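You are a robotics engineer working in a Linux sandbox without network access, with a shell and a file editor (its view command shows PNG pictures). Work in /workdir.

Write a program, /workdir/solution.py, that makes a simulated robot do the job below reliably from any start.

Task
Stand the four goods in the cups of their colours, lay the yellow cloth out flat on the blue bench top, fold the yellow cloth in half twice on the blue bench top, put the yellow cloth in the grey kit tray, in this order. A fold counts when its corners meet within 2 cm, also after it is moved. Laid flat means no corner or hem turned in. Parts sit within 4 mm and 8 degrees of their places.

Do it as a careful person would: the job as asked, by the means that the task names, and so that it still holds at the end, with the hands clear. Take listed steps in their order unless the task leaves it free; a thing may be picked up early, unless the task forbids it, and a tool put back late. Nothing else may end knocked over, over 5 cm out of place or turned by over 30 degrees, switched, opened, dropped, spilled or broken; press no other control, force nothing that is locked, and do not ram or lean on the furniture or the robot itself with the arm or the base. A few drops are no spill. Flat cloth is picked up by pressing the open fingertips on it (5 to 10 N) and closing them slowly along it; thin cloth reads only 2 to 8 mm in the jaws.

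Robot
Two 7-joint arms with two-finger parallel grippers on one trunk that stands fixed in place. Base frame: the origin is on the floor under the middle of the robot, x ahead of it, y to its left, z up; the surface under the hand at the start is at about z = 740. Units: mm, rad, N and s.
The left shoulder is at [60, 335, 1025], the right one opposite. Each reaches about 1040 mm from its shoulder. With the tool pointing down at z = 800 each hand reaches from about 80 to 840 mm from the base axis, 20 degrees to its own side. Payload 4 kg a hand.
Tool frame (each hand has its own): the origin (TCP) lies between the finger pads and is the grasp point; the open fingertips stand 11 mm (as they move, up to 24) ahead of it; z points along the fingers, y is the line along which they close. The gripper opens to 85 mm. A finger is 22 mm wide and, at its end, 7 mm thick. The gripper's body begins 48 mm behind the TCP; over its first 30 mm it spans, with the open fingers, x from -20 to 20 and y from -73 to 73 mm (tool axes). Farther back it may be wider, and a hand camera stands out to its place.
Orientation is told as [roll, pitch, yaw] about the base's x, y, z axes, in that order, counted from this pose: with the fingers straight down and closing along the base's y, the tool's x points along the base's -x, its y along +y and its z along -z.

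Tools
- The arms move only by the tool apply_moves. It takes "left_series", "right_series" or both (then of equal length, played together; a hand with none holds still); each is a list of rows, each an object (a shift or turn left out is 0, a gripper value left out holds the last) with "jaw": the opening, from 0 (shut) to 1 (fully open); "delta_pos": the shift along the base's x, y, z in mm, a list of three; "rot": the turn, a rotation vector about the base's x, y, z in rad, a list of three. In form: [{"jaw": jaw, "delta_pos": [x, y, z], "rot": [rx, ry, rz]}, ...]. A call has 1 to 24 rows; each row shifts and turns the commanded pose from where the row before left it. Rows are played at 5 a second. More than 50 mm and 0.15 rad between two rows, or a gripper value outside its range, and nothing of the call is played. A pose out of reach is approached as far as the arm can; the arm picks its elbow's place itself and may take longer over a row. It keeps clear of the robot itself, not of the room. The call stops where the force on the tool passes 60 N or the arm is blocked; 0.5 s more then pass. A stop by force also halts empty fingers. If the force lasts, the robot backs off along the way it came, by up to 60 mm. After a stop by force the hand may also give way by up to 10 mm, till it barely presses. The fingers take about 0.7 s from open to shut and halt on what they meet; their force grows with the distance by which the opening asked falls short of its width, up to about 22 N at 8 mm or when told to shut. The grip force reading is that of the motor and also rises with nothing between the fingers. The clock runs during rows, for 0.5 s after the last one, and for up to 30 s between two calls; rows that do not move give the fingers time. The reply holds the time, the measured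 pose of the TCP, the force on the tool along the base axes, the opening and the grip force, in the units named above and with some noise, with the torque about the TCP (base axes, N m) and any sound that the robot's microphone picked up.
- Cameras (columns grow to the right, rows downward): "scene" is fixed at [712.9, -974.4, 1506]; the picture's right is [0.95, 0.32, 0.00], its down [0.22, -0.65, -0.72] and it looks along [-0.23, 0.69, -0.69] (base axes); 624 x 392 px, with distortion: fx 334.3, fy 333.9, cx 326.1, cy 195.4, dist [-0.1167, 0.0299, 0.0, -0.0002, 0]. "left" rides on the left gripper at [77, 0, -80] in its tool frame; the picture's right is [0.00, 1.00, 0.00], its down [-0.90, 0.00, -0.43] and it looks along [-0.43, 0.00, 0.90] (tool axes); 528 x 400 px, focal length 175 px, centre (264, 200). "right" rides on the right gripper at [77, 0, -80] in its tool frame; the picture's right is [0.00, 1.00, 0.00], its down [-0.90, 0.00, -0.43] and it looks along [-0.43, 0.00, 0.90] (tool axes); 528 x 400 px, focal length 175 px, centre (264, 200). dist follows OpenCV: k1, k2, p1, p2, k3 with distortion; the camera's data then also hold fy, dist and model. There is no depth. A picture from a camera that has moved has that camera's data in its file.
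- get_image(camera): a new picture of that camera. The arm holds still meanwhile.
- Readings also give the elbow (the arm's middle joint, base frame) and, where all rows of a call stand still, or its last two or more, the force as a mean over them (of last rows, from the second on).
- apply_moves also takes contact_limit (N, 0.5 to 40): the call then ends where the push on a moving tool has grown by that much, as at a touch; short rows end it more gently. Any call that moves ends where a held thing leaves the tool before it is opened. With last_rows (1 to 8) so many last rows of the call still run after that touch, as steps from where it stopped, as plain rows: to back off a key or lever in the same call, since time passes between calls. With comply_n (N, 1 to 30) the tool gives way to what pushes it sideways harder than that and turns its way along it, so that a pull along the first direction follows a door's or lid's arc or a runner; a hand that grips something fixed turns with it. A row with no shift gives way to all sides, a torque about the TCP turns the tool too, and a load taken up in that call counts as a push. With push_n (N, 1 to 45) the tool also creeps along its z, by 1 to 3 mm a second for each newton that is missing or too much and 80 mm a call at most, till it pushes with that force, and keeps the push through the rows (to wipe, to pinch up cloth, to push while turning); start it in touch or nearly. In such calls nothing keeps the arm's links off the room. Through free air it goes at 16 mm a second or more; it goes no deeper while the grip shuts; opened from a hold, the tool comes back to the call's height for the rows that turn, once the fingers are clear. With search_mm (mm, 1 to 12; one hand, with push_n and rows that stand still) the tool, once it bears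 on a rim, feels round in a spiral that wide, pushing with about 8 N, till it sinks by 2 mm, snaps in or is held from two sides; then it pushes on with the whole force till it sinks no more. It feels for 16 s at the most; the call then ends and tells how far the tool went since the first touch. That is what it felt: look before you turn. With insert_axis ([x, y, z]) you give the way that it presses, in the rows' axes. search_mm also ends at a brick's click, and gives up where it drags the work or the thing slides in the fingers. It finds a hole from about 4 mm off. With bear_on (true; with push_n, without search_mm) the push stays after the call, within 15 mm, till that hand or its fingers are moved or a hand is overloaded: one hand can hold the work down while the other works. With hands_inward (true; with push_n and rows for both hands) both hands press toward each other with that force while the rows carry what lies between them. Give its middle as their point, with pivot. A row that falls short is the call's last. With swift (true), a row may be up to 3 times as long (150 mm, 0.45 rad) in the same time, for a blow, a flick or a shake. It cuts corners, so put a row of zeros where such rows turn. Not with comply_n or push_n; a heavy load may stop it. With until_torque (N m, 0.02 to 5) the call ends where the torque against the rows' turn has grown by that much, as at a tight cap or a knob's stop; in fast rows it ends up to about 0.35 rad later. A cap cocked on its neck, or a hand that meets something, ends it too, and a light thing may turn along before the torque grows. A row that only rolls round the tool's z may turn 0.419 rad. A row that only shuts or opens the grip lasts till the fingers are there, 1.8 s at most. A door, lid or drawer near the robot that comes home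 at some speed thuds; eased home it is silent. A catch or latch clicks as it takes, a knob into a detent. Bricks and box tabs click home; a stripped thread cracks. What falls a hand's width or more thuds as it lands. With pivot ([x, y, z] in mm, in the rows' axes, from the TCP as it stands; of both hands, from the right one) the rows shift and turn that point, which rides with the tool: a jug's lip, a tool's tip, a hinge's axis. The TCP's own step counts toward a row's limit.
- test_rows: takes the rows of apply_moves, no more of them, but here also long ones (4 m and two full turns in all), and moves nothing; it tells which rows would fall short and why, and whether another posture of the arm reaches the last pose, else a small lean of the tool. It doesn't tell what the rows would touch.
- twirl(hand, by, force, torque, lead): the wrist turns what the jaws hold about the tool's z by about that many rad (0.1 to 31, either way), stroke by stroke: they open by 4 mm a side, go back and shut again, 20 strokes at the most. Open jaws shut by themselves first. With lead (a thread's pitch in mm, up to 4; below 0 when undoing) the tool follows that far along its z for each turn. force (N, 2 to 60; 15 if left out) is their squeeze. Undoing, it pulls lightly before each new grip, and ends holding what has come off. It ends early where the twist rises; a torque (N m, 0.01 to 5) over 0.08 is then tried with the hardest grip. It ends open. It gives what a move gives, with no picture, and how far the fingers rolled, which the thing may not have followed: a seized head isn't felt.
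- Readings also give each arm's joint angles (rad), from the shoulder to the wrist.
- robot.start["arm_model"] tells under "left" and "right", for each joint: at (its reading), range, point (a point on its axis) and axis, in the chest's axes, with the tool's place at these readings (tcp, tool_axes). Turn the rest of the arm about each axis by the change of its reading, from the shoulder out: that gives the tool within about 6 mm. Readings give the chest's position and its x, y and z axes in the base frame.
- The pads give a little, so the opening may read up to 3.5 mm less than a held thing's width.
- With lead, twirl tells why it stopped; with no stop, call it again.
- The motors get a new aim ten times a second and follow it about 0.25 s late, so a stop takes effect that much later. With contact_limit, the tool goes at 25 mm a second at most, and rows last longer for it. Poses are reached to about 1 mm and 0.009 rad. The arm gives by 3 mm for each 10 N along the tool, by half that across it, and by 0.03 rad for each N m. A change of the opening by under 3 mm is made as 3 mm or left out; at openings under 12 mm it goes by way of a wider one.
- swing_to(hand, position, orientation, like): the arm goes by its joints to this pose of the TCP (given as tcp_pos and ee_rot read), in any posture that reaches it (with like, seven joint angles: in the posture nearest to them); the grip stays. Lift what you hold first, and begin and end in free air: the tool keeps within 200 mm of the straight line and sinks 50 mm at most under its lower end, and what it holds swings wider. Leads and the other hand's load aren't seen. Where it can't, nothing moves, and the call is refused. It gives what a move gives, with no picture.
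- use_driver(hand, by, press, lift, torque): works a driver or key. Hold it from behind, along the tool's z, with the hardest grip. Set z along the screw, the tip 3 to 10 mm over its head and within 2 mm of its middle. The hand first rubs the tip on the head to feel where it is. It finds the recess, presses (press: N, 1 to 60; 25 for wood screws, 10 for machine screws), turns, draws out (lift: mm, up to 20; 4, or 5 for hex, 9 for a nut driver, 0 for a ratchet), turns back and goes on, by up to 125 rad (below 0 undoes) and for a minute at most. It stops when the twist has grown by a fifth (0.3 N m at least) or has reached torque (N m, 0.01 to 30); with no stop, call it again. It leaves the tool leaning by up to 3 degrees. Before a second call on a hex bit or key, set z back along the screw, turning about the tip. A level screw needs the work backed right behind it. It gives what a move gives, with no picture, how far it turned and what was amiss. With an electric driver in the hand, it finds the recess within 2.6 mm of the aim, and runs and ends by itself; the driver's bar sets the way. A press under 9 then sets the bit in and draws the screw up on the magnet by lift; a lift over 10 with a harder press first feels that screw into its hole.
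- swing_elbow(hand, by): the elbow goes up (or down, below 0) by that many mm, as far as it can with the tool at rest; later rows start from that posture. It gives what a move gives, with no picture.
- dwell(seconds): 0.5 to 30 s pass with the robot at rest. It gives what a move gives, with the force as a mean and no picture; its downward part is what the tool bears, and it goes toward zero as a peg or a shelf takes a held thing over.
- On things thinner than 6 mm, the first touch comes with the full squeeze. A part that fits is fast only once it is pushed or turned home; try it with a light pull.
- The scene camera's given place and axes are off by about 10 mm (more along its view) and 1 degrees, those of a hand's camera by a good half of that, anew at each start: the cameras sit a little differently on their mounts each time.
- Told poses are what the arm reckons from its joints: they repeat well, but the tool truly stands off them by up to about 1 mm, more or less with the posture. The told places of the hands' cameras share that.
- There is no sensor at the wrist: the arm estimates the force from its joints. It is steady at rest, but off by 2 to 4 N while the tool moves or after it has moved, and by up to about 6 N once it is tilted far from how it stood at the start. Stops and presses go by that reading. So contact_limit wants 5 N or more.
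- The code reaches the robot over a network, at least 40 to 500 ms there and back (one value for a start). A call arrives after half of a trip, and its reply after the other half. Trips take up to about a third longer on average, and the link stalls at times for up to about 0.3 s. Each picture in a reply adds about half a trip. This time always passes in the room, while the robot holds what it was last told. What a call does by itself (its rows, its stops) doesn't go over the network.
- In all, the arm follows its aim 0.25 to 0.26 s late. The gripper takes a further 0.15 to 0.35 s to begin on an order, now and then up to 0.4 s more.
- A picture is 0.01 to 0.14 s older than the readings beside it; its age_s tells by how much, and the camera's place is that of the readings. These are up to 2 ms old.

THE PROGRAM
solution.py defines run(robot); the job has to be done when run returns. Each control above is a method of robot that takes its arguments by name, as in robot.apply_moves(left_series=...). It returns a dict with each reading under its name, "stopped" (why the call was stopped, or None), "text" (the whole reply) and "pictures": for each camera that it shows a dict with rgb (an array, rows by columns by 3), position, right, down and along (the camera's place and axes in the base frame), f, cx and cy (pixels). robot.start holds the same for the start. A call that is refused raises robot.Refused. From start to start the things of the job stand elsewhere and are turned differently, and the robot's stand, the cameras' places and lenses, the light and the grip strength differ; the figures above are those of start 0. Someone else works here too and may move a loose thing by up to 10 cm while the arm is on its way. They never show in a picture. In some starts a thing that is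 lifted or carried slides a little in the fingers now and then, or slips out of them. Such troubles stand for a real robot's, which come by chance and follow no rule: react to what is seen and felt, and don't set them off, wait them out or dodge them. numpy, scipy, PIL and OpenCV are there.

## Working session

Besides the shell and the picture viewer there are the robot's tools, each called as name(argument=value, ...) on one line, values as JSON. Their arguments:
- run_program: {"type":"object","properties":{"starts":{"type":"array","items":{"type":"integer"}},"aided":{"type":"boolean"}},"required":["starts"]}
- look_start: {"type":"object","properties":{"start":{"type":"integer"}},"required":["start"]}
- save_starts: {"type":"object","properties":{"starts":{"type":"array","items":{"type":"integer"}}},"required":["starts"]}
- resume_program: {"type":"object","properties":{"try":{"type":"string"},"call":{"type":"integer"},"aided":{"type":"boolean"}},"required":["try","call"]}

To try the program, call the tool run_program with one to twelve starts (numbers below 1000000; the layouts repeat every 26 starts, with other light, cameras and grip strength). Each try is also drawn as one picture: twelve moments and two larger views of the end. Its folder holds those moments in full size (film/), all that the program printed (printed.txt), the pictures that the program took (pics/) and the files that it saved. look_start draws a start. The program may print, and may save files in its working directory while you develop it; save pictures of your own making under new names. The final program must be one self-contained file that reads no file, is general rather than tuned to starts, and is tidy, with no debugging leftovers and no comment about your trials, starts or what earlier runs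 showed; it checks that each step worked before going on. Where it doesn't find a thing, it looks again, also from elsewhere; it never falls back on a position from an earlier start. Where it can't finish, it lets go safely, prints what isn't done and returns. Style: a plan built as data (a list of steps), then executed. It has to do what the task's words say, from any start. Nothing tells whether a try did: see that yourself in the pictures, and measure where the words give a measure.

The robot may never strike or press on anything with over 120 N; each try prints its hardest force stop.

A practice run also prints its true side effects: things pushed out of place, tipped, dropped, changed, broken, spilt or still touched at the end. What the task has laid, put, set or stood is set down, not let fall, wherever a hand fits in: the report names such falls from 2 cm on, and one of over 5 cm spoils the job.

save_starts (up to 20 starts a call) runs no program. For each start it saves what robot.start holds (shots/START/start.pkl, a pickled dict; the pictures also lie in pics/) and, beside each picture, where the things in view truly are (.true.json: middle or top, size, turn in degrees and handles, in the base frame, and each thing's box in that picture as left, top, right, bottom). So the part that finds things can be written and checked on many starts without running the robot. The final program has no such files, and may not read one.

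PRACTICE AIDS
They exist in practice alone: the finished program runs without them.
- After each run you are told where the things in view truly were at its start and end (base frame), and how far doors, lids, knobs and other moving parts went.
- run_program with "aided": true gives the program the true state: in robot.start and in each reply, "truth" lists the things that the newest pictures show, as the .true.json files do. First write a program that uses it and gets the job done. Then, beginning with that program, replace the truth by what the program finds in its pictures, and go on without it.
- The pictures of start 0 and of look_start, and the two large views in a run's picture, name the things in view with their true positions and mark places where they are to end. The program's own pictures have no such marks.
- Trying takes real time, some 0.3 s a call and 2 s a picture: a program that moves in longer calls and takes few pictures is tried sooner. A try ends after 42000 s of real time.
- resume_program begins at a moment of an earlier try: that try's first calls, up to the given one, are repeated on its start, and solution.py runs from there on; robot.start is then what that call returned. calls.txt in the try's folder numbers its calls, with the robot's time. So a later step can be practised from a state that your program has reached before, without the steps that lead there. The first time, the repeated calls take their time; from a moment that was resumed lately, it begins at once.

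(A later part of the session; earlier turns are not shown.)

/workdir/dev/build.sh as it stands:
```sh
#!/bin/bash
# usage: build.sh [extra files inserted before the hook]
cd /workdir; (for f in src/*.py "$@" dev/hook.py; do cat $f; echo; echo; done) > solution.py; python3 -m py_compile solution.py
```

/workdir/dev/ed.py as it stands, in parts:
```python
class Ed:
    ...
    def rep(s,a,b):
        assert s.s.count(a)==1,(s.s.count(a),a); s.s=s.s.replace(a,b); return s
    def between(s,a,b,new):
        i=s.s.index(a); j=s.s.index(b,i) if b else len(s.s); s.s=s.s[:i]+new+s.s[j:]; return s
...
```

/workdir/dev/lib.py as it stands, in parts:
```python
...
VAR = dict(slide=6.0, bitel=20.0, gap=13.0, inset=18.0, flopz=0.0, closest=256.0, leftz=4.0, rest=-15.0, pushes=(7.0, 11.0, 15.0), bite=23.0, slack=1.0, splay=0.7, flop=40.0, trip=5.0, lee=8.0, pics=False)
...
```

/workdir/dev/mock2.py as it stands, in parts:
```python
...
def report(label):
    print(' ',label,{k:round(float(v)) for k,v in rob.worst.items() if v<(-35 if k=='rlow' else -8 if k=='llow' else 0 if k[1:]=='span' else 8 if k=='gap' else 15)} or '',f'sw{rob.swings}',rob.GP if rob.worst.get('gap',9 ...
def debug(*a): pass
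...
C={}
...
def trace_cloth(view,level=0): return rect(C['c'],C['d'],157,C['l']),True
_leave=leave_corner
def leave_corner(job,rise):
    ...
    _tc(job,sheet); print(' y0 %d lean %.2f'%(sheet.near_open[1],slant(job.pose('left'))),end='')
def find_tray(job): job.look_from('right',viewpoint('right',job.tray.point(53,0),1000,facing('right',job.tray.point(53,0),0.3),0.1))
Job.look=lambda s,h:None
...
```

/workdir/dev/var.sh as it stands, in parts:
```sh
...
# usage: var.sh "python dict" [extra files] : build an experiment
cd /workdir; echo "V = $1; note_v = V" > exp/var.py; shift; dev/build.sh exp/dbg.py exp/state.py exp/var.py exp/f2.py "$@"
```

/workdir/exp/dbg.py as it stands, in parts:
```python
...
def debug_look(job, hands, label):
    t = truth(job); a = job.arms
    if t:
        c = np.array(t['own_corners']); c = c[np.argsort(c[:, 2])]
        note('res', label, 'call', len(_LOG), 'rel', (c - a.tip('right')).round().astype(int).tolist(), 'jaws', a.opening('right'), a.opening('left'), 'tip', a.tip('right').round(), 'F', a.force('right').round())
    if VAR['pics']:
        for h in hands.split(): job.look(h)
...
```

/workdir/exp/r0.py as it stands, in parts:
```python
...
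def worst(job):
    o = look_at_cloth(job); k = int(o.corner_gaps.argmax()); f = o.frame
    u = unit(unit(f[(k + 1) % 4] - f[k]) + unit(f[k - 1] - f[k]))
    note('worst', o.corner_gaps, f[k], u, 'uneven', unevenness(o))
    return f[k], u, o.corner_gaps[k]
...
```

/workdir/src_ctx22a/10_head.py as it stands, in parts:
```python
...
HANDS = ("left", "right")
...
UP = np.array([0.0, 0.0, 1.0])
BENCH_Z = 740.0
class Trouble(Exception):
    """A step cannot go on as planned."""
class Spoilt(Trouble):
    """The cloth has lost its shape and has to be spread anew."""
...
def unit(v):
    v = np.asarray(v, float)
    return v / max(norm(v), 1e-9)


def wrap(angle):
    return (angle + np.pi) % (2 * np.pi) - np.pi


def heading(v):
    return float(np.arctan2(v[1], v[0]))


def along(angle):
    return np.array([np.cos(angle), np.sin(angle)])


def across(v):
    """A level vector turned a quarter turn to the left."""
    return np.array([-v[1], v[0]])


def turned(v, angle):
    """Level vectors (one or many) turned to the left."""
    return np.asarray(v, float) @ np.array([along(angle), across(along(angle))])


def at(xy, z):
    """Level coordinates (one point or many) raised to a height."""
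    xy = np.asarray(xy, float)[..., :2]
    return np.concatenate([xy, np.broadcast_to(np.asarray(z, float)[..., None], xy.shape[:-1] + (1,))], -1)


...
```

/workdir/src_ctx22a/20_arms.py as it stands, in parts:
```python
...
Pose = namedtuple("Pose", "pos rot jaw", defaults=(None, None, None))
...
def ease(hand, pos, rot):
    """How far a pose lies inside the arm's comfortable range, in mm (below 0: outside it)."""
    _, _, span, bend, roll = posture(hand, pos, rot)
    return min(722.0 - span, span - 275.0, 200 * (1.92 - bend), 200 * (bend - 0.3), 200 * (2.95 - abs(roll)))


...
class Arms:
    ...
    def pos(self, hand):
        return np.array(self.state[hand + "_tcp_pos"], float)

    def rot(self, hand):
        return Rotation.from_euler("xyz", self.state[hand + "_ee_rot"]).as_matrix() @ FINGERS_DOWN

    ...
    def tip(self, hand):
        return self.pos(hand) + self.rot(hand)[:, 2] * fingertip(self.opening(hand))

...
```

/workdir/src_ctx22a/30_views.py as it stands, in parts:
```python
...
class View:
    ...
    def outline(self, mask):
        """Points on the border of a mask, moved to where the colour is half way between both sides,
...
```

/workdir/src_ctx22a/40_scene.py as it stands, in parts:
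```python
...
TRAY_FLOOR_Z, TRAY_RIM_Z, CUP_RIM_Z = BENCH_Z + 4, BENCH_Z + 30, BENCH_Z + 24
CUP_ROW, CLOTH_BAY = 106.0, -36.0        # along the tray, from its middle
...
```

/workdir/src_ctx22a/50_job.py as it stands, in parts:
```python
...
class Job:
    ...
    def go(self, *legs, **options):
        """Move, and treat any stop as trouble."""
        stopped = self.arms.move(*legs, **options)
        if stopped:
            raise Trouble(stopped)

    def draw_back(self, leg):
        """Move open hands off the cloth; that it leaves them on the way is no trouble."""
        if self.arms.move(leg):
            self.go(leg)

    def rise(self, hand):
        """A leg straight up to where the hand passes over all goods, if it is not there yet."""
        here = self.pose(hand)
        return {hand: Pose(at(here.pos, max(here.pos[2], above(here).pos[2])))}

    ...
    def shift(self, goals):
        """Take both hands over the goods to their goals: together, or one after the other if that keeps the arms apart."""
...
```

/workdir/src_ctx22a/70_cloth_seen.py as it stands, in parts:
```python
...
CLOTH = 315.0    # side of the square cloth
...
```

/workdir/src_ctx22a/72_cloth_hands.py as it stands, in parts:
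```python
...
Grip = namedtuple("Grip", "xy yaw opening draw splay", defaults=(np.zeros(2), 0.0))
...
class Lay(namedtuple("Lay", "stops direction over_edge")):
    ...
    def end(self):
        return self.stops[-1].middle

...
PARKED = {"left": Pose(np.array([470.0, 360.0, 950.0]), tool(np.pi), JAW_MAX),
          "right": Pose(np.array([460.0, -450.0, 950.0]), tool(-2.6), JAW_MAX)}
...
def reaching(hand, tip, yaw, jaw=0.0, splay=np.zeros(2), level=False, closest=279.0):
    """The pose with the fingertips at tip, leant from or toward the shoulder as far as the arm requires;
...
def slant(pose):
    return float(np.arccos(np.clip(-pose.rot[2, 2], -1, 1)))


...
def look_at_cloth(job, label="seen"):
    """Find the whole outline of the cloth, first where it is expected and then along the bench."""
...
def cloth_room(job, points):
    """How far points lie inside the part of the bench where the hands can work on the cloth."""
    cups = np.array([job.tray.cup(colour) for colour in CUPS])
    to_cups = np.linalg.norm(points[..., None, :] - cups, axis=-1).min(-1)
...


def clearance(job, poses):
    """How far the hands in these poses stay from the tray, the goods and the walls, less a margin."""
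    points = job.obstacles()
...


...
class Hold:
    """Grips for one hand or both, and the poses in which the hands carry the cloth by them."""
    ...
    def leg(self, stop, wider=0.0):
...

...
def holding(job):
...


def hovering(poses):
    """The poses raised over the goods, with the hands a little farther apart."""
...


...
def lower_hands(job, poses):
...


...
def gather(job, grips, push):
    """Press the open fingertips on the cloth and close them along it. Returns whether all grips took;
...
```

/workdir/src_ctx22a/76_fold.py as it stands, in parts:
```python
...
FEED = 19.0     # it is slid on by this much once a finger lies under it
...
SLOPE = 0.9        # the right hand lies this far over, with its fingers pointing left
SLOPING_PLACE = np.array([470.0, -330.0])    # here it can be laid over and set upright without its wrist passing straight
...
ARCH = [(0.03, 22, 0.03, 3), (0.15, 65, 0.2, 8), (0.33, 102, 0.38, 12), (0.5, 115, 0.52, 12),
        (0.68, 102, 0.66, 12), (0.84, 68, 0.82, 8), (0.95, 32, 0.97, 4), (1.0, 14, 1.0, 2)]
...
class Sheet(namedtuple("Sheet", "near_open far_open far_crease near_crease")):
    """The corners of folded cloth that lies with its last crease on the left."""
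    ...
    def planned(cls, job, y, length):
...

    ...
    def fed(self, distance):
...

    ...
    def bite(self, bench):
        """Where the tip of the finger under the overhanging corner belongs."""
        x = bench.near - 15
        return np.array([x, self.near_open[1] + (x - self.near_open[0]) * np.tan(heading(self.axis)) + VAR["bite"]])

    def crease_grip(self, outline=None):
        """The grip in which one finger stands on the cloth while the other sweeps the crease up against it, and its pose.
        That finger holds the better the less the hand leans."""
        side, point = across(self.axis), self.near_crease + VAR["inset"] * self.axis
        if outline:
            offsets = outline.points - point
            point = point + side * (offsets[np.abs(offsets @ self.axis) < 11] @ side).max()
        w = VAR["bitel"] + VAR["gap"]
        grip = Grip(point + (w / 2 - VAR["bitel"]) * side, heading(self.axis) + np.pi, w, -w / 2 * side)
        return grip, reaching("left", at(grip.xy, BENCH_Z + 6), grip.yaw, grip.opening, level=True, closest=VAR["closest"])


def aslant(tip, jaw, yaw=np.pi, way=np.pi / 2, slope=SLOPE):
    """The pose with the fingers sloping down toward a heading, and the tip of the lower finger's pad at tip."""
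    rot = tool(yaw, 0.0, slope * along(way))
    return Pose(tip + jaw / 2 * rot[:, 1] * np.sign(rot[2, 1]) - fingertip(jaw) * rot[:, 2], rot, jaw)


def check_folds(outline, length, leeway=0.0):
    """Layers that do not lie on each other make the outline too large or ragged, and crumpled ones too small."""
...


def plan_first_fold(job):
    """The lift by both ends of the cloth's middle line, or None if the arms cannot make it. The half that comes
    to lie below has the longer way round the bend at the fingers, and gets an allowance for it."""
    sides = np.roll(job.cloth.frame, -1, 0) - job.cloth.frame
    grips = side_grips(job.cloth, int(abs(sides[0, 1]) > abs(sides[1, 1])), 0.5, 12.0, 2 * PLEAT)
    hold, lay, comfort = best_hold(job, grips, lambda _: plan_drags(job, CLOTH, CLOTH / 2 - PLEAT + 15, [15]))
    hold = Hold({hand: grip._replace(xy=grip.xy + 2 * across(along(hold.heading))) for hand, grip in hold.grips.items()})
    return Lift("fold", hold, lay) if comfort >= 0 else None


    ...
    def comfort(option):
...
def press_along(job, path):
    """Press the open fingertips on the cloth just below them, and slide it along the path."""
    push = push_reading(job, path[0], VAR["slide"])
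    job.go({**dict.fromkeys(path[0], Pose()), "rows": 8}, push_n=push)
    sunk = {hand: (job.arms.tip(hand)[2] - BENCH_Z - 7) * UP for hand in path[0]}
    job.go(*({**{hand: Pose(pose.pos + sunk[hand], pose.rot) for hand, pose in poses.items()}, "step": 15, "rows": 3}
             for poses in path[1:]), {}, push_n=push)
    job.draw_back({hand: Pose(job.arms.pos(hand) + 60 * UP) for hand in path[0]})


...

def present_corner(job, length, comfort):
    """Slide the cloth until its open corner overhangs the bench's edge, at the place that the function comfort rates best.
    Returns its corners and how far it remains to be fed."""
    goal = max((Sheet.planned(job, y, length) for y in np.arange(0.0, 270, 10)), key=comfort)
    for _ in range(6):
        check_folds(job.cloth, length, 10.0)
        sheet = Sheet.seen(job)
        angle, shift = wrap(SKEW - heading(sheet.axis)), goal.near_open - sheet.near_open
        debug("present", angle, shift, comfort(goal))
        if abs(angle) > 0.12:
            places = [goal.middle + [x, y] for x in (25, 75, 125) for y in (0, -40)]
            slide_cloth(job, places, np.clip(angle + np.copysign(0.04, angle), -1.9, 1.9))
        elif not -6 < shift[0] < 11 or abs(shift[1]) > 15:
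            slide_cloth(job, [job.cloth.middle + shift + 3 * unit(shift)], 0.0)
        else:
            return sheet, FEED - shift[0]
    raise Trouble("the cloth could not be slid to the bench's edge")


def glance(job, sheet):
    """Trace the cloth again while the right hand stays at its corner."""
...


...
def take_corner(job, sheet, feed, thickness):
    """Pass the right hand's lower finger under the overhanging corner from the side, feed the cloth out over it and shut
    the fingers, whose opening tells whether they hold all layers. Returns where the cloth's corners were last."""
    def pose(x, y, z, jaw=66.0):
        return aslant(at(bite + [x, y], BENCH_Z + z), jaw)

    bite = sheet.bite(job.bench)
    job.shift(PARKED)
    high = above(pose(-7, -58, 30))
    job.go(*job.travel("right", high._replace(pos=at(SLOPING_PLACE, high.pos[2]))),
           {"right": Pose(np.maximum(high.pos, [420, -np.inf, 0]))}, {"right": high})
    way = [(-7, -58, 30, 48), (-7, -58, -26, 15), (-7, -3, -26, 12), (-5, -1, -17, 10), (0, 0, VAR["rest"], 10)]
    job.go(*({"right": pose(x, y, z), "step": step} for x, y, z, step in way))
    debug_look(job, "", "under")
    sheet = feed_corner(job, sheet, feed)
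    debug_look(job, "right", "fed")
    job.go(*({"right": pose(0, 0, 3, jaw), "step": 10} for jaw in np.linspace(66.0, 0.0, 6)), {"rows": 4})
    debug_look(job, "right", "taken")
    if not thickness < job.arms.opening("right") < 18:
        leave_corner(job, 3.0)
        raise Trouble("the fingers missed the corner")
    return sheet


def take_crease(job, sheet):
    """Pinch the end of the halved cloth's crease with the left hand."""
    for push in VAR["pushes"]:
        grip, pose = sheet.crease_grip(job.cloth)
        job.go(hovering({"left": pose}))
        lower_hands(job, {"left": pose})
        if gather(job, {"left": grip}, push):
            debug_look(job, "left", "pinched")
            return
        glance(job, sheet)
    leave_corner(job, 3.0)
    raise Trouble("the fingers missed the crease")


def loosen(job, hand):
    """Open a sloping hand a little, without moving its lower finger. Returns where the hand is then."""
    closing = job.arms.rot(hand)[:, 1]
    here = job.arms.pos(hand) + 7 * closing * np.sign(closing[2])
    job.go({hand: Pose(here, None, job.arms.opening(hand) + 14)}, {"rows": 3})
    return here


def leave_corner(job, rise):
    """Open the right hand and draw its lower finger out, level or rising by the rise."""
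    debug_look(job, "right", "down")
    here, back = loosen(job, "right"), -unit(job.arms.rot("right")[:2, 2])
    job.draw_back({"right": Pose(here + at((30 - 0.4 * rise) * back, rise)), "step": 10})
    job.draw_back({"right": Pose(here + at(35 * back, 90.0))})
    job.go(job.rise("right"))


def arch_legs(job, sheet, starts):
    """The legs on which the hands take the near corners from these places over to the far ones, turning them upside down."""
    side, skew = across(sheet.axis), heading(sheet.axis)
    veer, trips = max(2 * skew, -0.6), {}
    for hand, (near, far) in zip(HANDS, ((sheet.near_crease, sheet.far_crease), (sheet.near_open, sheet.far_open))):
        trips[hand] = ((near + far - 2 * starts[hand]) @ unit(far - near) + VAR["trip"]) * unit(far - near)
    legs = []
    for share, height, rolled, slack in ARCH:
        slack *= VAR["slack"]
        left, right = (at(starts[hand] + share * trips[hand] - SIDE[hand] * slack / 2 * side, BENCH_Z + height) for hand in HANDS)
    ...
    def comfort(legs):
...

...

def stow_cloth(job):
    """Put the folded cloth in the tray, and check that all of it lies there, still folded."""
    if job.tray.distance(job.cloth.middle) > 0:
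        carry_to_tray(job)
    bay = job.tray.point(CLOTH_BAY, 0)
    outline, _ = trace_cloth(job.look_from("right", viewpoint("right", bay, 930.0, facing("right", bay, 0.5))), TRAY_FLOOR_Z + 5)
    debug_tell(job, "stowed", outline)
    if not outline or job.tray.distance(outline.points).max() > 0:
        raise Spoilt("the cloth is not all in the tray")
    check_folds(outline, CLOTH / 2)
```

```bash
cd /workdir && cat dev/lib.py; cat dev/show.py; cat dev/rr.sh; ls runs | tail -15; ls -la runs/097_start133; du -sh runs; df -h . | tail -1; nproc; cat src/30_views.py
```

```text
import glob,pickle,sys,time,os
os.environ.setdefault('OMP_NUM_THREADS','1'); os.environ.setdefault('OPENBLAS_NUM_THREADS','1')
exec(compile('\n\n'.join(open(f).read() for f in sorted(glob.glob('/workdir/src/*.py'))),'sol','exec'))
def debug(*a):
    if os.environ.get("D"): print("   ",*a)
VAR = dict(slide=6.0, bitel=20.0, gap=13.0, inset=18.0, flopz=0.0, closest=256.0, leftz=4.0, rest=-15.0, pushes=(7.0, 11.0, 15.0), bite=23.0, slack=1.0, splay=0.7, flop=40.0, trip=5.0, lee=8.0, pics=False)
def unevenness(o): return max((1-o.spread)/0.035,(CLOTH-o.sides.min())/12,o.corner_gaps.max()/10,o.raggedness/8)
np.set_printoptions(precision=2,suppress=True,linewidth=200)
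def load(run):
    L=pickle.load(open(f'/workdir/runs/{run}/log.pkl','rb')); st=L[0][1]; cams={}; V=[]
    for h in HANDS:
        if os.path.exists(f'/workdir/runs/{run}/job.pkl'):
            cams[h]=Camera.__new__(Camera); vars(cams[h]).update(pickle.load(open(f'/workdir/runs/{run}/job.pkl','rb'))['cams'][h])
        else: cams[h]=Camera(st['pictures'][h],np.array(st[h+'_tcp_pos'])); cams[h].balance(st['pictures'][h])
    last=None
    for i,e in enumerate(L):
        r=e[1]
        if 'left_tcp_pos' in r: last=r
        for h in HANDS:
            if h in r.get('pictures',{}) and last:
                v=View(h,cams[h],r['pictures'][h],last[h+'_tcp_pos']); v.i=i; v.state=last; v.truth=r.get('truth'); V.append(v)
    return L,cams,V
def thing(T,n,key='centre'):
    for t in T or []:
        if n in t['name'] and key in t: return t
def bgr(v): return np.clip(v.rgb[:,:,::-1]*255,0,255).astype('uint8').copy()
def tile(ims,cols,out='/workdir/view/a.png',sc=1):
    ims=[cv2.resize(i,None,fx=sc,fy=sc,interpolation=cv2.INTER_AREA if sc<1 else cv2.INTER_CUBIC) for i in ims]
    h=max(i.shape[0] for i in ims); w=max(i.shape[1] for i in ims)
    ims=[cv2.copyMakeBorder(i,0,h-i.shape[0],0,w-i.shape[1],0) for i in ims]
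    while len(ims)%cols: ims.append(np.zeros_like(ims[0]))
    cv2.imwrite(out,np.vstack([np.hstack(ims[i:i+cols]) for i in range(0,len(ims),cols)]))
_cal={}
def loadc(run):
    L,cams,V=load(run); f=f'/workdir/runs/{run}/fix.pkl'
    if os.path.exists(f'/workdir/runs/{run}/job.pkl'):
        j=pickle.load(open(f'/workdir/runs/{run}/job.pkl','rb')); return L,cams,V,Bench(*j['bench']),Tray(*j['tray'])
    if not os.path.exists(f):
        k=next((i for i in range(2,len(V)-7) if [v.hand for v in V[i:i+8]]==['left','right']*4),None)
        b,t,a=calibrate(V[k:k+8],cams); pickle.dump(({h:cams[h].fix for h in cams},tuple(b),tuple(t)),open(f,'wb'))
    fx,b,t=pickle.load(open(f,'rb'))
    for h in cams: cams[h].fix=fx[h]
    return L,cams,V,Bench(*b),Tray(*t)
def topview(v,c=None,half=230,cell=1.0,z=743,marks=True):
    t=thing(v.truth,'cloth')
    if c is None: c=np.array(t['centre'][:2])
    g=np.arange(half,-half,-cell); G=np.stack(np.meshgrid(g,g,indexing='ij'),-1)+c
    im=cv2.remap(bgr(v),v.project(at(G,z)).astype('float32'),None,cv2.INTER_CUBIC)
    if t and marks:
        for k,p in enumerate(t['own_corners']):
            q=v.on_level(v.project(np.array(p)),z); px=((c+half-q)/cell)[::-1].astype(int)
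            cv2.circle(im,tuple(map(int,px)),4,(0,0,255) if p[2]<748 else (255,0,255),1); cv2.putText(im,str(k),(int(px[0])+5,int(px[1])-5),0,0.4,(0,0,0),1)
    return im
def draw_outline(im,o,c,half=230,frame=True):
    px=lambda q:tuple(int(round(x)) for x in (c+half-q)[::-1])
    for p in o.points[::2]: cv2.circle(im,px(p),0,(0,0,0),-1)
    for k in o.corners: cv2.circle(im,px(o.points[k]),6,(255,255,255),1)
    if frame:
        for k in range(4): cv2.line(im,px(o.frame[k-1]),px(o.frame[k]),(0,255,0),1)
def draw_grips(im,grips,c,half=230):
    for h,g in grips.items():
        a=along(g.yaw); n=across(a)
        for s in (-1,1):
            q=np.array([g.xy+a*u+n*s*(g.opening/2+w) for u,w in ((-11,0),(11,0),(11,7),(-11,7))])
            cv2.polylines(im,[np.round((c+half-q)[:,::-1]).astype(np.int32)],True,(0,0,255) if h=='right' else (255,0,0),2)
# usage: show.py run cols scale i1 i2 ...  (call numbers of get_image)
import sys; sys.path.insert(0,'/workdir/dev'); from lib import *
ims=[]
cols,sc=int(sys.argv[1]),float(sys.argv[2])
for a in sys.argv[3:]:
    if '_' in a: L,cams,V=load(a); run=a; continue
    for v in V:
        if v.i==int(a):
            im=bgr(v); cv2.putText(im,f'{run} #{v.i} {v.hand}',(4,14),0,0.5,(255,255,255),1); ims.append(im)
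tile(ims,cols,sc=sc)
#!/bin/bash
# summary + pictures of a resumed fold run: rr.sh NNN [cols] [scale]
cd /workdir; d=$(ls -d runs/$1_start*); grep -E "^##|pinched|  fed|size\?|block|stopped in.*force" $d/dbg.txt | grep -v "state of" | cut -c1-190
n=$(grep -E "^## (res|folded|stowed)" $d/dbg.txt | sed -E 's/.*call ([0-9]+).*/\1/' | tr '\n' ' ')
python3 dev/show.py ${2:-4} ${3:-0.7} $(basename $d) $n
094_start122
095_start122
096_start122
097_start130
097_start131
097_start132
097_start133
097_start134
097_start135
097_start136
097_start137
097_start138
097_start139
097_start141
097_start142
total 1456
drwxr-xr-x   2 agent agent    4096 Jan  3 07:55 .
drwxr-xr-x 240 agent agent   12288 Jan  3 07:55 ..
-rw-r--r--   1 agent agent   16122 Jan  1  1970 calls.txt
-rw-r--r--   1 agent agent   76292 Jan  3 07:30 dbg.txt
-rw-r--r--   1 agent agent 1225755 Jan  1  1970 film.png
-rw-r--r--   1 agent agent     745 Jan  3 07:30 job.pkl
-rw-r--r--   1 agent agent       6 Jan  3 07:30 printed.txt
-rw-r--r--   1 agent agent  139715 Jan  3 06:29 solution.py
2.4G	runs
/dev/vda        252G  4.0G   78G   5% /
2
# ---------------------------------------------------------------- pictures

BENCH_COLOUR = np.array([88.0, 116.0, 142.0])
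# Hue (degrees), half width of the hue band, least saturation.
HUES = {"red": (1, 12, 0.42), "orange": (24, 10, 0.45), "yellow": (52, 16, 0.3), "teal": (180, 15, 0.5),
        "blue": (210, 12, 0.24), "purple": (263, 24, 0.38)}


def sample(image, pixels):
    """Bilinear values of a picture or mask at (column, row) positions."""
    where = [pixels[..., 1], pixels[..., 0]]
    if image.ndim == 3:
        return np.stack([sample(image[..., k], pixels) for k in range(image.shape[2])], -1)
    return map_coordinates(image, where, order=1, mode="nearest", output=np.float32)


def disc(radius):
    return cv2.getStructuringElement(cv2.MORPH_ELLIPSE, (2 * radius + 1, 2 * radius + 1))


class Camera:
    """A hand's camera: its told mount, its colour balance and the correction found by calibration
    (shift and turn in its own axes, and the relative error of the focal length)."""

    def __init__(self, picture, tcp):
        self.mount = np.array([picture[k] for k in ("right", "down", "along")]) @ (picture["position"] - tcp)
        self.fix = np.zeros(7)
        self.gain = np.ones(3, np.float32)

    def balance(self, picture):
        """Scale the colours so that the bench top gets its usual blue."""
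        hsv = cv2.cvtColor(picture["rgb"].astype(np.float32) / 255, cv2.COLOR_RGB2HSV)
        bluish = (np.abs(hsv[..., 0] - 210) < 18) & (hsv[..., 1] > 0.17) & (hsv[..., 2] > 0.25)
        if bluish.sum() > 2000:
            bluish &= hsv[..., 1] > 0.75 * np.percentile(hsv[..., 1][bluish], 90)
            self.gain = (BENCH_COLOUR / np.median(picture["rgb"][bluish], 0)).astype(np.float32)


class View:
    """One picture of a hand's camera with the pose it was taken from."""

    def __init__(self, hand, camera, picture, tcp):
        self.hand, self.camera, self.tcp = hand, camera, np.array(tcp, float)
        self.told_axes = np.array([picture[k] for k in ("right", "down", "along")], float)
        self.told_focal, self.centre = picture["f"], np.array([picture["cx"], picture["cy"]], float)
        rgb = picture["rgb"]
        if np.any(picture.get("dist", 0)):
            lens = np.array([[picture["f"], 0, picture["cx"]], [0, picture["fy"], picture["cy"]], [0, 0, 1]])
            square = lens.copy()
            square[1, 1] = picture["f"]
            rgb = cv2.undistort(rgb, lens, np.asarray(picture["dist"], float), None, square)
        self.rgb = rgb.astype(np.float32) * camera.gain / 255
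        self.size = np.array(rgb.shape[1::-1])
        self._masks = {}

    def frame(self, fix=None):
        fix = self.camera.fix if fix is None else fix
        return (self.tcp + (self.camera.mount + fix[:3]) @ self.told_axes,
                turn(-fix[3:6]) @ self.told_axes, self.told_focal * (1 + fix[6]))

    @property
    def eye(self):
        return self.frame()[0]

    def project(self, points, fix=None):
        eye, axes, focal = self.frame(fix)
        local = (points - eye) @ axes.T
        return local[..., :2] / np.maximum(local[..., 2:], 1.0) * focal + self.centre

    def on_level(self, pixels, z, fix=None):
        """Where the rays through pixels meet the level z."""
        eye, axes, focal = self.frame(fix)
        rays = at((np.asarray(pixels, float) - self.centre) / focal, 1.0) @ axes
        return eye[:2] + rays[..., :2] * ((z - eye[2]) / np.minimum(rays[..., 2], -0.02))[..., None]

    def inside(self, pixels, border=2):
        return np.all((pixels >= border) & (pixels <= self.size - 1 - border), -1)

    @cached_property
    def hsv(self):
        return cv2.cvtColor(cv2.GaussianBlur(self.rgb, (0, 0), 0.7), cv2.COLOR_RGB2HSV)

    def mask(self, colour):
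        if colour not in self._masks:
            hue, width, least = HUES[colour]
            h, s, v = cv2.split(self.hsv)
            self._masks[colour] = ((np.abs((h - hue + 180) % 360 - 180) < width) & (s > least)
                                   & (v > (0.2 if colour == "blue" else 0.12))).astype(np.uint8)
        return self._masks[colour]

    @cached_property
    def backdrop(self):
        """Mask of greys that are neither as dark as the fingers nor as light as a label."""
        _, s, v = cv2.split(self.hsv)
        return ((s < 0.3) & (v > 0.14) & (v < 0.5)).astype(np.uint8)

    def fill(self, points, grow=0):
        """Mask of the convex hull of points in space."""
        image = np.zeros(self.size[::-1], np.uint8)
        pixels = np.clip(self.project(points.reshape(-1, 3)), -4000, 4000)
        cv2.fillConvexPoly(image, cv2.convexHull(np.round(pixels * 8).astype(np.int32)), 1, shift=3)
        return cv2.dilate(image, disc(grow)) if grow else image

    def outline(self, mask):
        """Points on the border of a mask, moved to where the colour is half way between both sides,
        and their outward normals."""
        contours = cv2.findContours(mask, cv2.RETR_EXTERNAL, cv2.CHAIN_APPROX_NONE)[0]
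        points = np.concatenate([c[:, 0] for c in contours if len(c) > 8] + [np.zeros((0, 2))]).astype(float)
        points = points[self.inside(points, 5)]
        soft = cv2.GaussianBlur(mask.astype(np.float32), (0, 0), 1.5)
        normals = -np.stack([sample(cv2.Sobel(soft, cv2.CV_32F, *k), points) for k in ((1, 0), (0, 1))], 1)
        normals /= np.linalg.norm(normals, axis=1, keepdims=True) + 1e-6
        steps = np.linspace(-2.5, 3.5, 13)
        colours = sample(self.rgb, points[:, None] + steps[:, None] * normals[:, None])
        colours -= colours.mean(2, keepdims=True)
        contrast = colours[:, :2].mean(1) - colours[:, -2:].mean(1)
        share = np.einsum("nsk,nk->ns", colours - colours[:, -2:].mean(1, keepdims=True), contrast)
        share = np.clip(share / ((contrast ** 2).sum(1, keepdims=True) + 1e-6), 0, 1)
        return points + normals * (steps[0] - 0.25 + 0.5 * share.sum(1))[:, None], normals


def circle(count):
    angles = np.arange(count) * 2 * np.pi / count
    return np.stack([np.cos(angles), np.sin(angles)], 1)
```

```bash
cd /workdir && ls -laS runs/*/log.pkl | head -3; cat dev/ed.py; python3 - <<'EOF'
import sys; sys.path.insert(0,'dev')
from ed import Ed
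with Ed('src/76_fold.py') as e:
    e.between('# The way of the hand to the tray and into it', 'class Sheet', '''# Their way up from the bench, and down into the tray, where they draw the cloth back as it lands: likewise, but with
# the distance ahead of the place where they start or end.
ASCENT = [(9, 22, 0.03, 3), (47, 70, 0.2, 8), (95, 125, 0.35, 10), (130, 200, 0.42, 10)]
DESCENT = [(163, 196, 0.42, 10), (163, 150, 0.42, 10), (95, 110, 0.35, 10), (50, 65, 0.2, 8), (12, 28, 0.05, 3), (0, 14, 0.0, 0)]


''')
EOF
sed -n 8,22p src/76_fold.py
```

```text
-rw-r--r-- 1 agent agent 40850086 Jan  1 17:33 runs/019_start32/log.pkl
-rw-r--r-- 1 agent agent 40236081 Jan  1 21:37 runs/026_start53/log.pkl
-rw-r--r-- 1 agent agent 39810369 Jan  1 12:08 runs/006_start1/log.pkl
class Ed:
    def __init__(s,p): s.p='/workdir/'+p; s.s=open(s.p).read()
    def rep(s,a,b):
        assert s.s.count(a)==1,(s.s.count(a),a); s.s=s.s.replace(a,b); return s
    def between(s,a,b,new):
        i=s.s.index(a); j=s.s.index(b,i) if b else len(s.s); s.s=s.s[:i]+new+s.s[j:]; return s
    def __enter__(s): return s
    def __exit__(s,t,*a):
        if t is None: open(s.p,'w').write(s.s)
SLOPE = 0.9        # the right hand lies this far over, with its fingers pointing left
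SLOPING_PLACE = np.array([470.0, -330.0])    # here it can be laid over and set upright without its wrist passing straight
# The way of the hands in the second fold: share of the distance, height, share of the half turn, slack between them.
ARCH = [(0.03, 22, 0.03, 3), (0.15, 65, 0.2, 8), (0.33, 102, 0.38, 12), (0.5, 115, 0.52, 12),
        (0.68, 102, 0.66, 12), (0.84, 68, 0.82, 8), (0.95, 32, 0.97, 4), (1.0, 14, 1.0, 2)]
# Their way up from the bench, and down into the tray, where they draw the cloth back as it lands: likewise, but with
# the distance ahead of the place where they start or end.
ASCENT = [(9, 22, 0.03, 3), (47, 70, 0.2, 8), (95, 125, 0.35, 10), (130, 200, 0.42, 10)]
DESCENT = [(163, 196, 0.42, 10), (163, 150, 0.42, 10), (95, 110, 0.35, 10), (50, 65, 0.2, 8), (12, 28, 0.05, 3), (0, 14, 0.0, 0)]


class Sheet(namedtuple("Sheet", "near_open far_open far_crease near_crease")):
    """The corners of folded cloth that lies with its last crease on the left."""

    @classmethod
```

```bash
cd /workdir && python3 - <<'EOF'
import sys; sys.path.insert(0,'dev')
from ed import Ed
with Ed('src/76_fold.py') as e:
    e.rep('''DESCENT = [(163, 196, 0.42, 10), (163, 150, 0.42, 10), (95, 110, 0.35, 10), (50, 65, 0.2, 8), (12, 28, 0.05, 3), (0, 14, 0.0, 0)]
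''','''DESCENT = [(110, 196, 0.42, 10), (163, 190, 0.42, 10), (163, 150, 0.42, 10), (95, 110, 0.35, 10), (50, 65, 0.2, 8),
           (12, 28, 0.05, 3), (0, 14, 0.0, 0)]
# The tries at pinching the crease: how far from its end, how deep, and with how many newtons.
SCOOPS = [(18.0, 26.0, 7.0), (22.0, 34.0, 8.0), (26.0, 41.0, 12.0)]
''')
    e.between('    def crease_grip', 'def aslant', '''    def crease_grip(self, inset, depth, outline=None):
        """The grip in which one finger stands on the cloth while the other sweeps the crease up against it, and its pose.
        That finger holds the better the less the hand leans."""
        side, point, opening = across(self.axis), self.near_crease + inset * self.axis, depth + 13
        if outline:
            offsets = outline.points - point
            point = point + side * (offsets[np.abs(offsets @ self.axis) < 11] @ side).max(initial=-20.0)
        grip = Grip(point + (opening / 2 - depth) * side, heading(self.axis) + np.pi, opening, -opening / 2 * side)
        return grip, reaching("left", at(grip.xy, BENCH_Z + 6), grip.yaw, opening, level=True, closest=256.0)


''')
    e.rep('''    """The lift by both ends of the cloth's middle line, or None if the arms cannot make it. The half that comes
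    to lie below has the longer way round the bend at the fingers, and gets an allowance for it."""''','''    """The lift by both ends of the cloth's middle line, or None if the arms cannot make it."""''')
    e.rep('''    hold = Hold({hand: grip._replace(xy=grip.xy + 2 * across(along(hold.heading))) for hand, grip in hold.grips.items()})
''','')
    e.rep('+ VAR["bite"]]', '+ 23]')
    e.rep('VAR["slide"]','6.0'); e.rep('VAR["rest"]','-15')
    e.rep('''def present_corner(job, length, comfort):
    """Slide the cloth until its open corner overhangs the bench's edge, at the place that the function comfort rates best.
    Returns its corners and how far it remains to be fed."""
    goal = max((Sheet.planned(job, y, length) for y in np.arange(0.0, 270, 10)), key=comfort)''','''def present_corner(job, length):
    """Slide the cloth until its open corner overhangs the bench's edge, at the place that suits the arms best.
    Returns its corners and how far it remains to be fed."""
    goal = max((Sheet.planned(job, y, length) for y in np.arange(0.0, 270, 10)), key=lambda sheet: edge_comfort(job, sheet))''')
    e.rep('comfort(goal))', 'edge_comfort(job, goal))')
    e.rep('''        leave_corner(job, 3.0)
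        raise Trouble("the fingers missed the corner")''','''        slip_out(job, ["right"])
        raise Trouble("the fingers missed the corner")''')
    e.between('def take_crease', 'def stow_cloth', '''def take_crease(job, sheet):
    """Pinch the near end of the cloth's crease with the left hand. Returns where the fingertips of both hands are then."""
    for inset, depth, push in SCOOPS:
        grip, pose = sheet.crease_grip(inset, depth, job.cloth)
        job.go(hovering({"left": pose}))
        lower_hands(job, {"left": pose})
        if gather(job, {"left": grip}, push):
            debug_look(job, "left", "pinched")
            return np.array([job.arms.tip(hand)[:2] for hand in HANDS])
        glance(job, sheet)
    slip_out(job, ["right"])
    raise Trouble("the fingers missed the crease")


def slip_out(job, hands=HANDS):
    """Open sloping hands a little, without moving their lower fingers, and draw these out from under the cloth."""
    here = {hand: job.pose(hand) for hand in hands}
    loose = {hand: Pose(pos + 7 * rot[:, 1] * np.sign(rot[2, 1]), rot, jaw + 14) for hand, (pos, rot, jaw) in here.items()}
    out = {hand: pos - 42 * unit(rot[:, 2] + 0.15 * UP) for hand, (pos, rot, _) in loose.items()}
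    debug_look(job, "right left", "down")
    job.go(loose, {"rows": 3})
    job.draw_back({**{hand: Pose(out[hand]) for hand in hands}, "step": 10})
    debug_look(job, "right", "out")
    job.draw_back({hand: Pose(out[hand] + 60 * UP) for hand in hands})
    debug_look(job, "right", "up")
    job.go({hand: job.rise(hand)[hand] for hand in hands})


def carrying(tips, height, rolled, slack, skew, bearing, slopes):
    """The leg to where the hands hold the near corners at these tips, rolled over by a share of half a turn and leaning
    outward by their slopes. The cloth pointed along the skew when they took it, and now points along the bearing."""
    side, veer = across(along(bearing)), bearing - skew + rolled * max(2 * skew, -0.6)
    left, right = at(tips + np.outer([-slack / 2, slack / 2], side), height)
    return {"left": reaching("left", left + 4 * UP, bearing + (1 + 0.9 * rolled) * np.pi, 0.0, -slopes[0] * side),
            "right": aslant(right, 0.0, (1 - rolled) * np.pi + veer, np.pi / 2 + veer, slopes[1]), "step": 20}


def carry_corners(job, legs):
    job.go(*legs, {})
    if len(holding(job)) < 2:
        raise Spoilt("the cloth slipped out of the fingers")


def arch_legs(sheet, starts):
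    """The legs on which the hands take the near corners from these places over to the far ones, turning them upside down.
    The cloth lands somewhat toward its open side, which they allow for."""
    skew = heading(sheet.axis)
    edges = ((sheet.near_crease, sheet.far_crease), (sheet.near_open, sheet.far_open))
    trips = np.array([((near + far - 2 * start) @ unit(far - near) + VAR["trip"]) * unit(far - near) + VAR["bias"] * across(sheet.axis)
                      for start, (near, far) in zip(starts, edges)])
    return [carrying(starts + share * trips, BENCH_Z + height, rolled, slack, skew, skew,
                     (np.interp(share, (0, 0.33, 0.68, 0.95), (0, 0.45, 0.45, 0.7)), SLOPE))
            for share, height, rolled, slack in ARCH]


def edge_comfort(job, sheet):
    """How well the hands can take the near corners of cloth that lies like this, and turn them over. The left one
    pinches best when it stands upright; of good places, those nearer to the tray are better."""
    grip, pinching = sheet.fed(FEED).crease_grip(*SCOOPS[0][:2])
    under = [aslant(at(sheet.bite(job.bench) + [-12, y], BENCH_Z), 50.0) for y in (-55, 0)]
    legs = arch_legs(sheet.fed(FEED), np.array([grip.xy + grip.draw, sheet.bite(job.bench)]))
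    taking = min(15.0, 3 * cloth_room(job, np.array(sheet) + [70, 0]).min(), 3 * clearance(job, under),
                 *(ease("right", pose.pos, pose.rot) for pose in under))
    turning = min(3 * clearance(job, [leg[hand] for leg in legs for hand in HANDS]),
                  *(ease(hand, leg[hand].pos, leg[hand].rot) + 30 for leg in legs for hand in HANDS))
    return min(taking - 0.02 * sheet.near_open[1], turning) - 60 * slant(pinching)


def fold_again(job):
    """Take both near corners, carry them over and lay them on the far ones."""
    sheet = take_corner(job, *present_corner(job, CLOTH), 1.9)
    carry_corners(job, arch_legs(sheet, take_crease(job, sheet)))
    slip_out(job)
    job.go({"right": Pose(at(SLOPING_PLACE, job.arms.pos("right")[2]))})
    job.cloth_place, job.crease = sheet.middle + CLOTH / 4 * sheet.axis, -sheet.axis
    look_at_cloth(job, "folded")
    check_folds(job.cloth, CLOTH / 2)


def plan_stow(job, sheet, starts):
    """The legs on which the hands lift the folded cloth by its near corners, and those on which they lay it in the tray.
    There they lean outward as far as the tray and the goods leave room, so that the corners they hold come down flat."""
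    def descent(aside, slopes):
        ends = job.tray.point(CLOTH_BAY, 0) + turned(turned(starts - sheet.middle, -skew) + [-12, aside], bearing)
        return [carrying(ends + ahead * along(bearing), TRAY_FLOOR_Z + height, rolled, slack, skew, bearing, slopes)
                for ahead, height, rolled, slack in DESCENT]

    def merit(option):
        aside, slopes = option
        legs = descent(aside, slopes)
        room = clearance(job, [leg[hand]._replace(jaw=10.0) for leg in legs[2:] for hand in HANDS])
        eases = [ease(hand, leg[hand].pos, leg[hand].rot) for leg in legs for hand in HANDS]
        return min(0.0, 3 * room + 10, *eases) + 10 * slopes[0] + 20 * slopes[1] - 0.3 * abs(aside)

    skew, bearing = heading(sheet.axis), wrap(4 * job.tray.yaw) / 4
    aside, slopes = max(itertools.product((0, 12, -12), itertools.product((0.55, 0.3, 0.1), repeat=2)), key=merit)
    debug("stow", aside, slopes, merit((aside, slopes)))
    ascent = [carrying(starts + ahead * sheet.axis, BENCH_Z + height, rolled, slack, skew, skew,
                       (np.interp(height, (22, 125), (0, 0.3)), np.interp(height, (22, 200), (SLOPE, 0.55))))
              for ahead, height, rolled, slack in ASCENT]
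    return ascent, descent(aside, slopes)


def carry_to_tray(job):
    """Take the folded cloth by its near corners, lift it and lay it in the tray's bay."""
    sheet, feed = present_corner(job, CLOTH / 2)
    job.shift(PARKED)
    find_tray(job)
    sheet = take_corner(job, sheet, feed, 3.1)
    ascent, descent = plan_stow(job, sheet, take_crease(job, sheet))
    carry_corners(job, ascent)
    debug_look(job, "right left", "hanging")
    job.cloth_place = job.tray.point(CLOTH_BAY, 0)
    carry_corners(job, descent[:2] + [{"rows": 3}])
    debug_look(job, "right", "over")
    carry_corners(job, descent[2:])
    slip_out(job)


''')
for f in ('exp/dbg.py','dev/lib.py'):
    with Ed(f) as e: e.between('VAR = dict(', '\n', 'VAR = dict(trip=5.0, bias=9.0, lee=8.0, pics=%s)' % (f[0]=='e'))
with Ed('src/76_fold.py') as e: e.rep('(0.95, 32, 0.97, 4), (1.0, 14, 1.0, 2)]','(0.95, 32, 0.97, 3), (1.0, 14, 1.0, 0)]')
with Ed('dev/mock2.py') as e:
    e.between('_leave=leave_corner','def find_tray','''_leave=slip_out
def slip_out(job):
    _leave(job)
    if C['l']>200: a=-across(C['d']); C.update(c=C['c']+79*a,d=-a,l=157)
    else: C.update(c=job.tray.point(CLOTH_BAY,0),d=along(job.tray.yaw))
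def debug(*a):
    if a[0]=='stow': print(' [%d %s %d]'%a[1:],end='')
_tc=take_crease
def take_crease(job,sheet):
    r=_tc(job,sheet); print(' y0 %d lean %.2f'%(sheet.near_open[1],slant(job.pose('left'))),end=''); return r
''')
    e.rep("    print(' ',label,{k:","    W={k:")
    e.between("} or '',f'sw{rob.swings}'","\ndef debug","""}
    if W: print(' ',label,W,rob.GP if rob.worst.get('gap',99)<8 else '',end='')
    rob.worst.clear(); rob.swings=0""")
EOF
dev/build.sh exp/dbg.py && time python3 dev/mock2.py 2>&1 | cut -c1-330
```

```text
216 544  pinched {'lj4': 13}  y0 237 lean 0.24  down {'rj5': 9}   pinched {'lj4': 14}  y0 187 lean 0.24 [0 (0.55, 0.1) 7]  hanging {'rq6': -61, 'rj5': -110}   over {'rj5': -52, 'rq6': -119}   down {'rj5': -24, 'rq6': -114}   out {'rj5': 4, 'rq6': -56}   up {'rj5': -2, 'rq6': -79}   S {'rj5': -4, 'rq6': -115, 'gap': -4, 'rj7': -2
216 544  pinched {'lj4': 13}  y0 207 lean 0.24  pinched {'lq2': 15, 'lj4': 12}  y0 187 lean 0.24 [0 (0.3, 0.55) 14]  hanging {'rq6': -61, 'rj5': -109}   over {'rj5': -78, 'rq6': -150}   down {'rj5': -62, 'rq6': -145, 'rj7': -123}   out {'rj7': -122, 'rq6': -101}   up {'rj7': -117, 'rq6': -119}   S {'rj7': -246, 'rq6': -128, 'gap
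266 494 y0 177 lean 0.16  under {'rj4': 13}  y0 137 lean 0.16 [0 (0.55, 0.55) 16]  S {'gap': -6} (array([ 356., -261.,  905.]), array([ 408., -333.,  930.]))
266 544 y0 177 lean 0.16 y0 177 lean 0.16 [0 (0.55, 0.55) 16]  hanging {'rq6': 1}   S {'gap': 2} (array([ 356., -211.,  905.]), array([ 406., -286.,  930.]))
316 494 y0 127 lean 0.08 y0 127 lean 0.08 [0 (0.55, 0.55) 16]  S {'gap': -6} (array([ 406., -261.,  905.]), array([ 458., -333.,  930.]))
316 544 y0 127 lean 0.08 y0 127 lean 0.08 [0 (0.55, 0.55) 16]  S {'gap': 2} (array([ 406., -211.,  905.]), array([ 456., -285.,  930.]))
316 644 y0 147 lean 0.08 y0 127 lean 0.08 [0 (0.55, 0.55) 16]  hanging {'rq6': 13}   S {'gap': 6} (array([ 406., -111.,  905.]), array([ 455., -191.,  930.]))
366 494 y0 7 lean 0.00 y0 7 lean 0.00 [0 (0.55, 0.55) 16]  S {'gap': -6} (array([ 456., -261.,  905.]), array([ 508., -333.,  930.]))
366 544 y0 47 lean 0.00 y0 7 lean 0.00 [0 (0.55, 0.55) 16]  S {'gap': 2} (array([ 456., -211.,  905.]), array([ 506., -285.,  930.]))
366 594 y0 97 lean 0.00 y0 37 lean 0.00 [0 (0.55, 0.55) 16]  S {'gap': 3} (array([ 456., -161.,  905.]), array([ 506., -237.,  930.]))
416 494 y0 7 lean 0.00 y0 7 lean 0.00 [0 (0.55, 0.55) 16]  S {'gap': -5} (array([ 506., -261.,  905.]), array([ 558., -333.,  930.]))
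416 544 y0 47 lean 0.00 y0 7 lean 0.00 [0 (0.55, 0.55) 16]  S {'gap': 1} (array([ 506., -211.,  905.]), array([ 553., -296.,  928.]))
416 644 y0 147 lean 0.00 y0 87 lean 0.00 [0 (0.55, 0.55) 16]  S {'gap': 5} (array([ 506., -111.,  905.]), array([ 555., -189.,  930.]))
real	0m53.879s
user	0m53.843s
sys	0m0.159s
```

```bash
cd /workdir && python3 - <<'EOF'
import sys; sys.path.insert(0,'dev')
from ed import Ed
with Ed('src/76_fold.py') as e:
    e.rep('''        return [carrying(ends + ahead * along(bearing), TRAY_FLOOR_Z + height, rolled, slack, skew, bearing, slopes)
                for ahead, height, rolled, slack in DESCENT]''','''        return [carrying(ends + ahead * along(bearing), TRAY_FLOOR_Z + height, rolled, slack, skew, bearing,
                         (slopes[0], slopes[1] if index > 1 else SLOPE)) for index, (ahead, height, rolled, slack) in enumerate(DESCENT)]''')
    e.rep('''skew, skew,
                       (np.interp(height, (22, 125), (0, 0.3)), np.interp(height, (22, 200), (SLOPE, 0.55))))''','''skew, skew, (0.7 * rolled, SLOPE))''')
    e.rep('''    carry_corners(job, descent[2:])
    slip_out(job)
''','''    carry_corners(job, descent[2:])
    slip_out(job)
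    job.go({"left": PARKED["left"]})
''')
EOF
dev/build.sh exp/dbg.py && time python3 dev/mock2.py 2>&1 | cut -c1-330
```

```text
216 544  pinched {'lj4': 13}  y0 237 lean 0.24  down {'rj5': 9}   pinched {'lj4': 14}  y0 187 lean 0.24 [0 (0.55, 0.1) 7]
216 544  pinched {'lj4': 13}  y0 207 lean 0.24  pinched {'lq2': 15, 'lj4': 12}  y0 187 lean 0.24 [0 (0.3, 0.55) 14]
266 494 y0 177 lean 0.16  under {'rj4': 13}  y0 137 lean 0.16 [0 (0.55, 0.55) 16]
266 544 y0 177 lean 0.16 y0 177 lean 0.16 [0 (0.55, 0.55) 16]
316 494 y0 127 lean 0.08 y0 127 lean 0.08 [0 (0.55, 0.55) 16]
316 544 y0 127 lean 0.08 y0 127 lean 0.08 [0 (0.55, 0.55) 16]
316 644 y0 147 lean 0.08 y0 127 lean 0.08 [0 (0.55, 0.55) 16]
366 494 y0 7 lean 0.00 y0 7 lean 0.00 [0 (0.55, 0.55) 16]
366 544 y0 47 lean 0.00 y0 7 lean 0.00 [0 (0.55, 0.55) 16]
366 594 y0 97 lean 0.00 y0 37 lean 0.00 [0 (0.55, 0.55) 16]
416 494 y0 7 lean 0.00 y0 7 lean 0.00 [12 (0.55, 0.55) -5]  over {'rj6': 9} 
416 544 y0 47 lean 0.00 y0 7 lean 0.00 [0 (0.55, 0.55) 16]
416 644 y0 147 lean 0.00 y0 87 lean 0.00 [0 (0.55, 0.55) 16]
real	0m55.830s
user	0m55.699s
sys	0m0.125s
```

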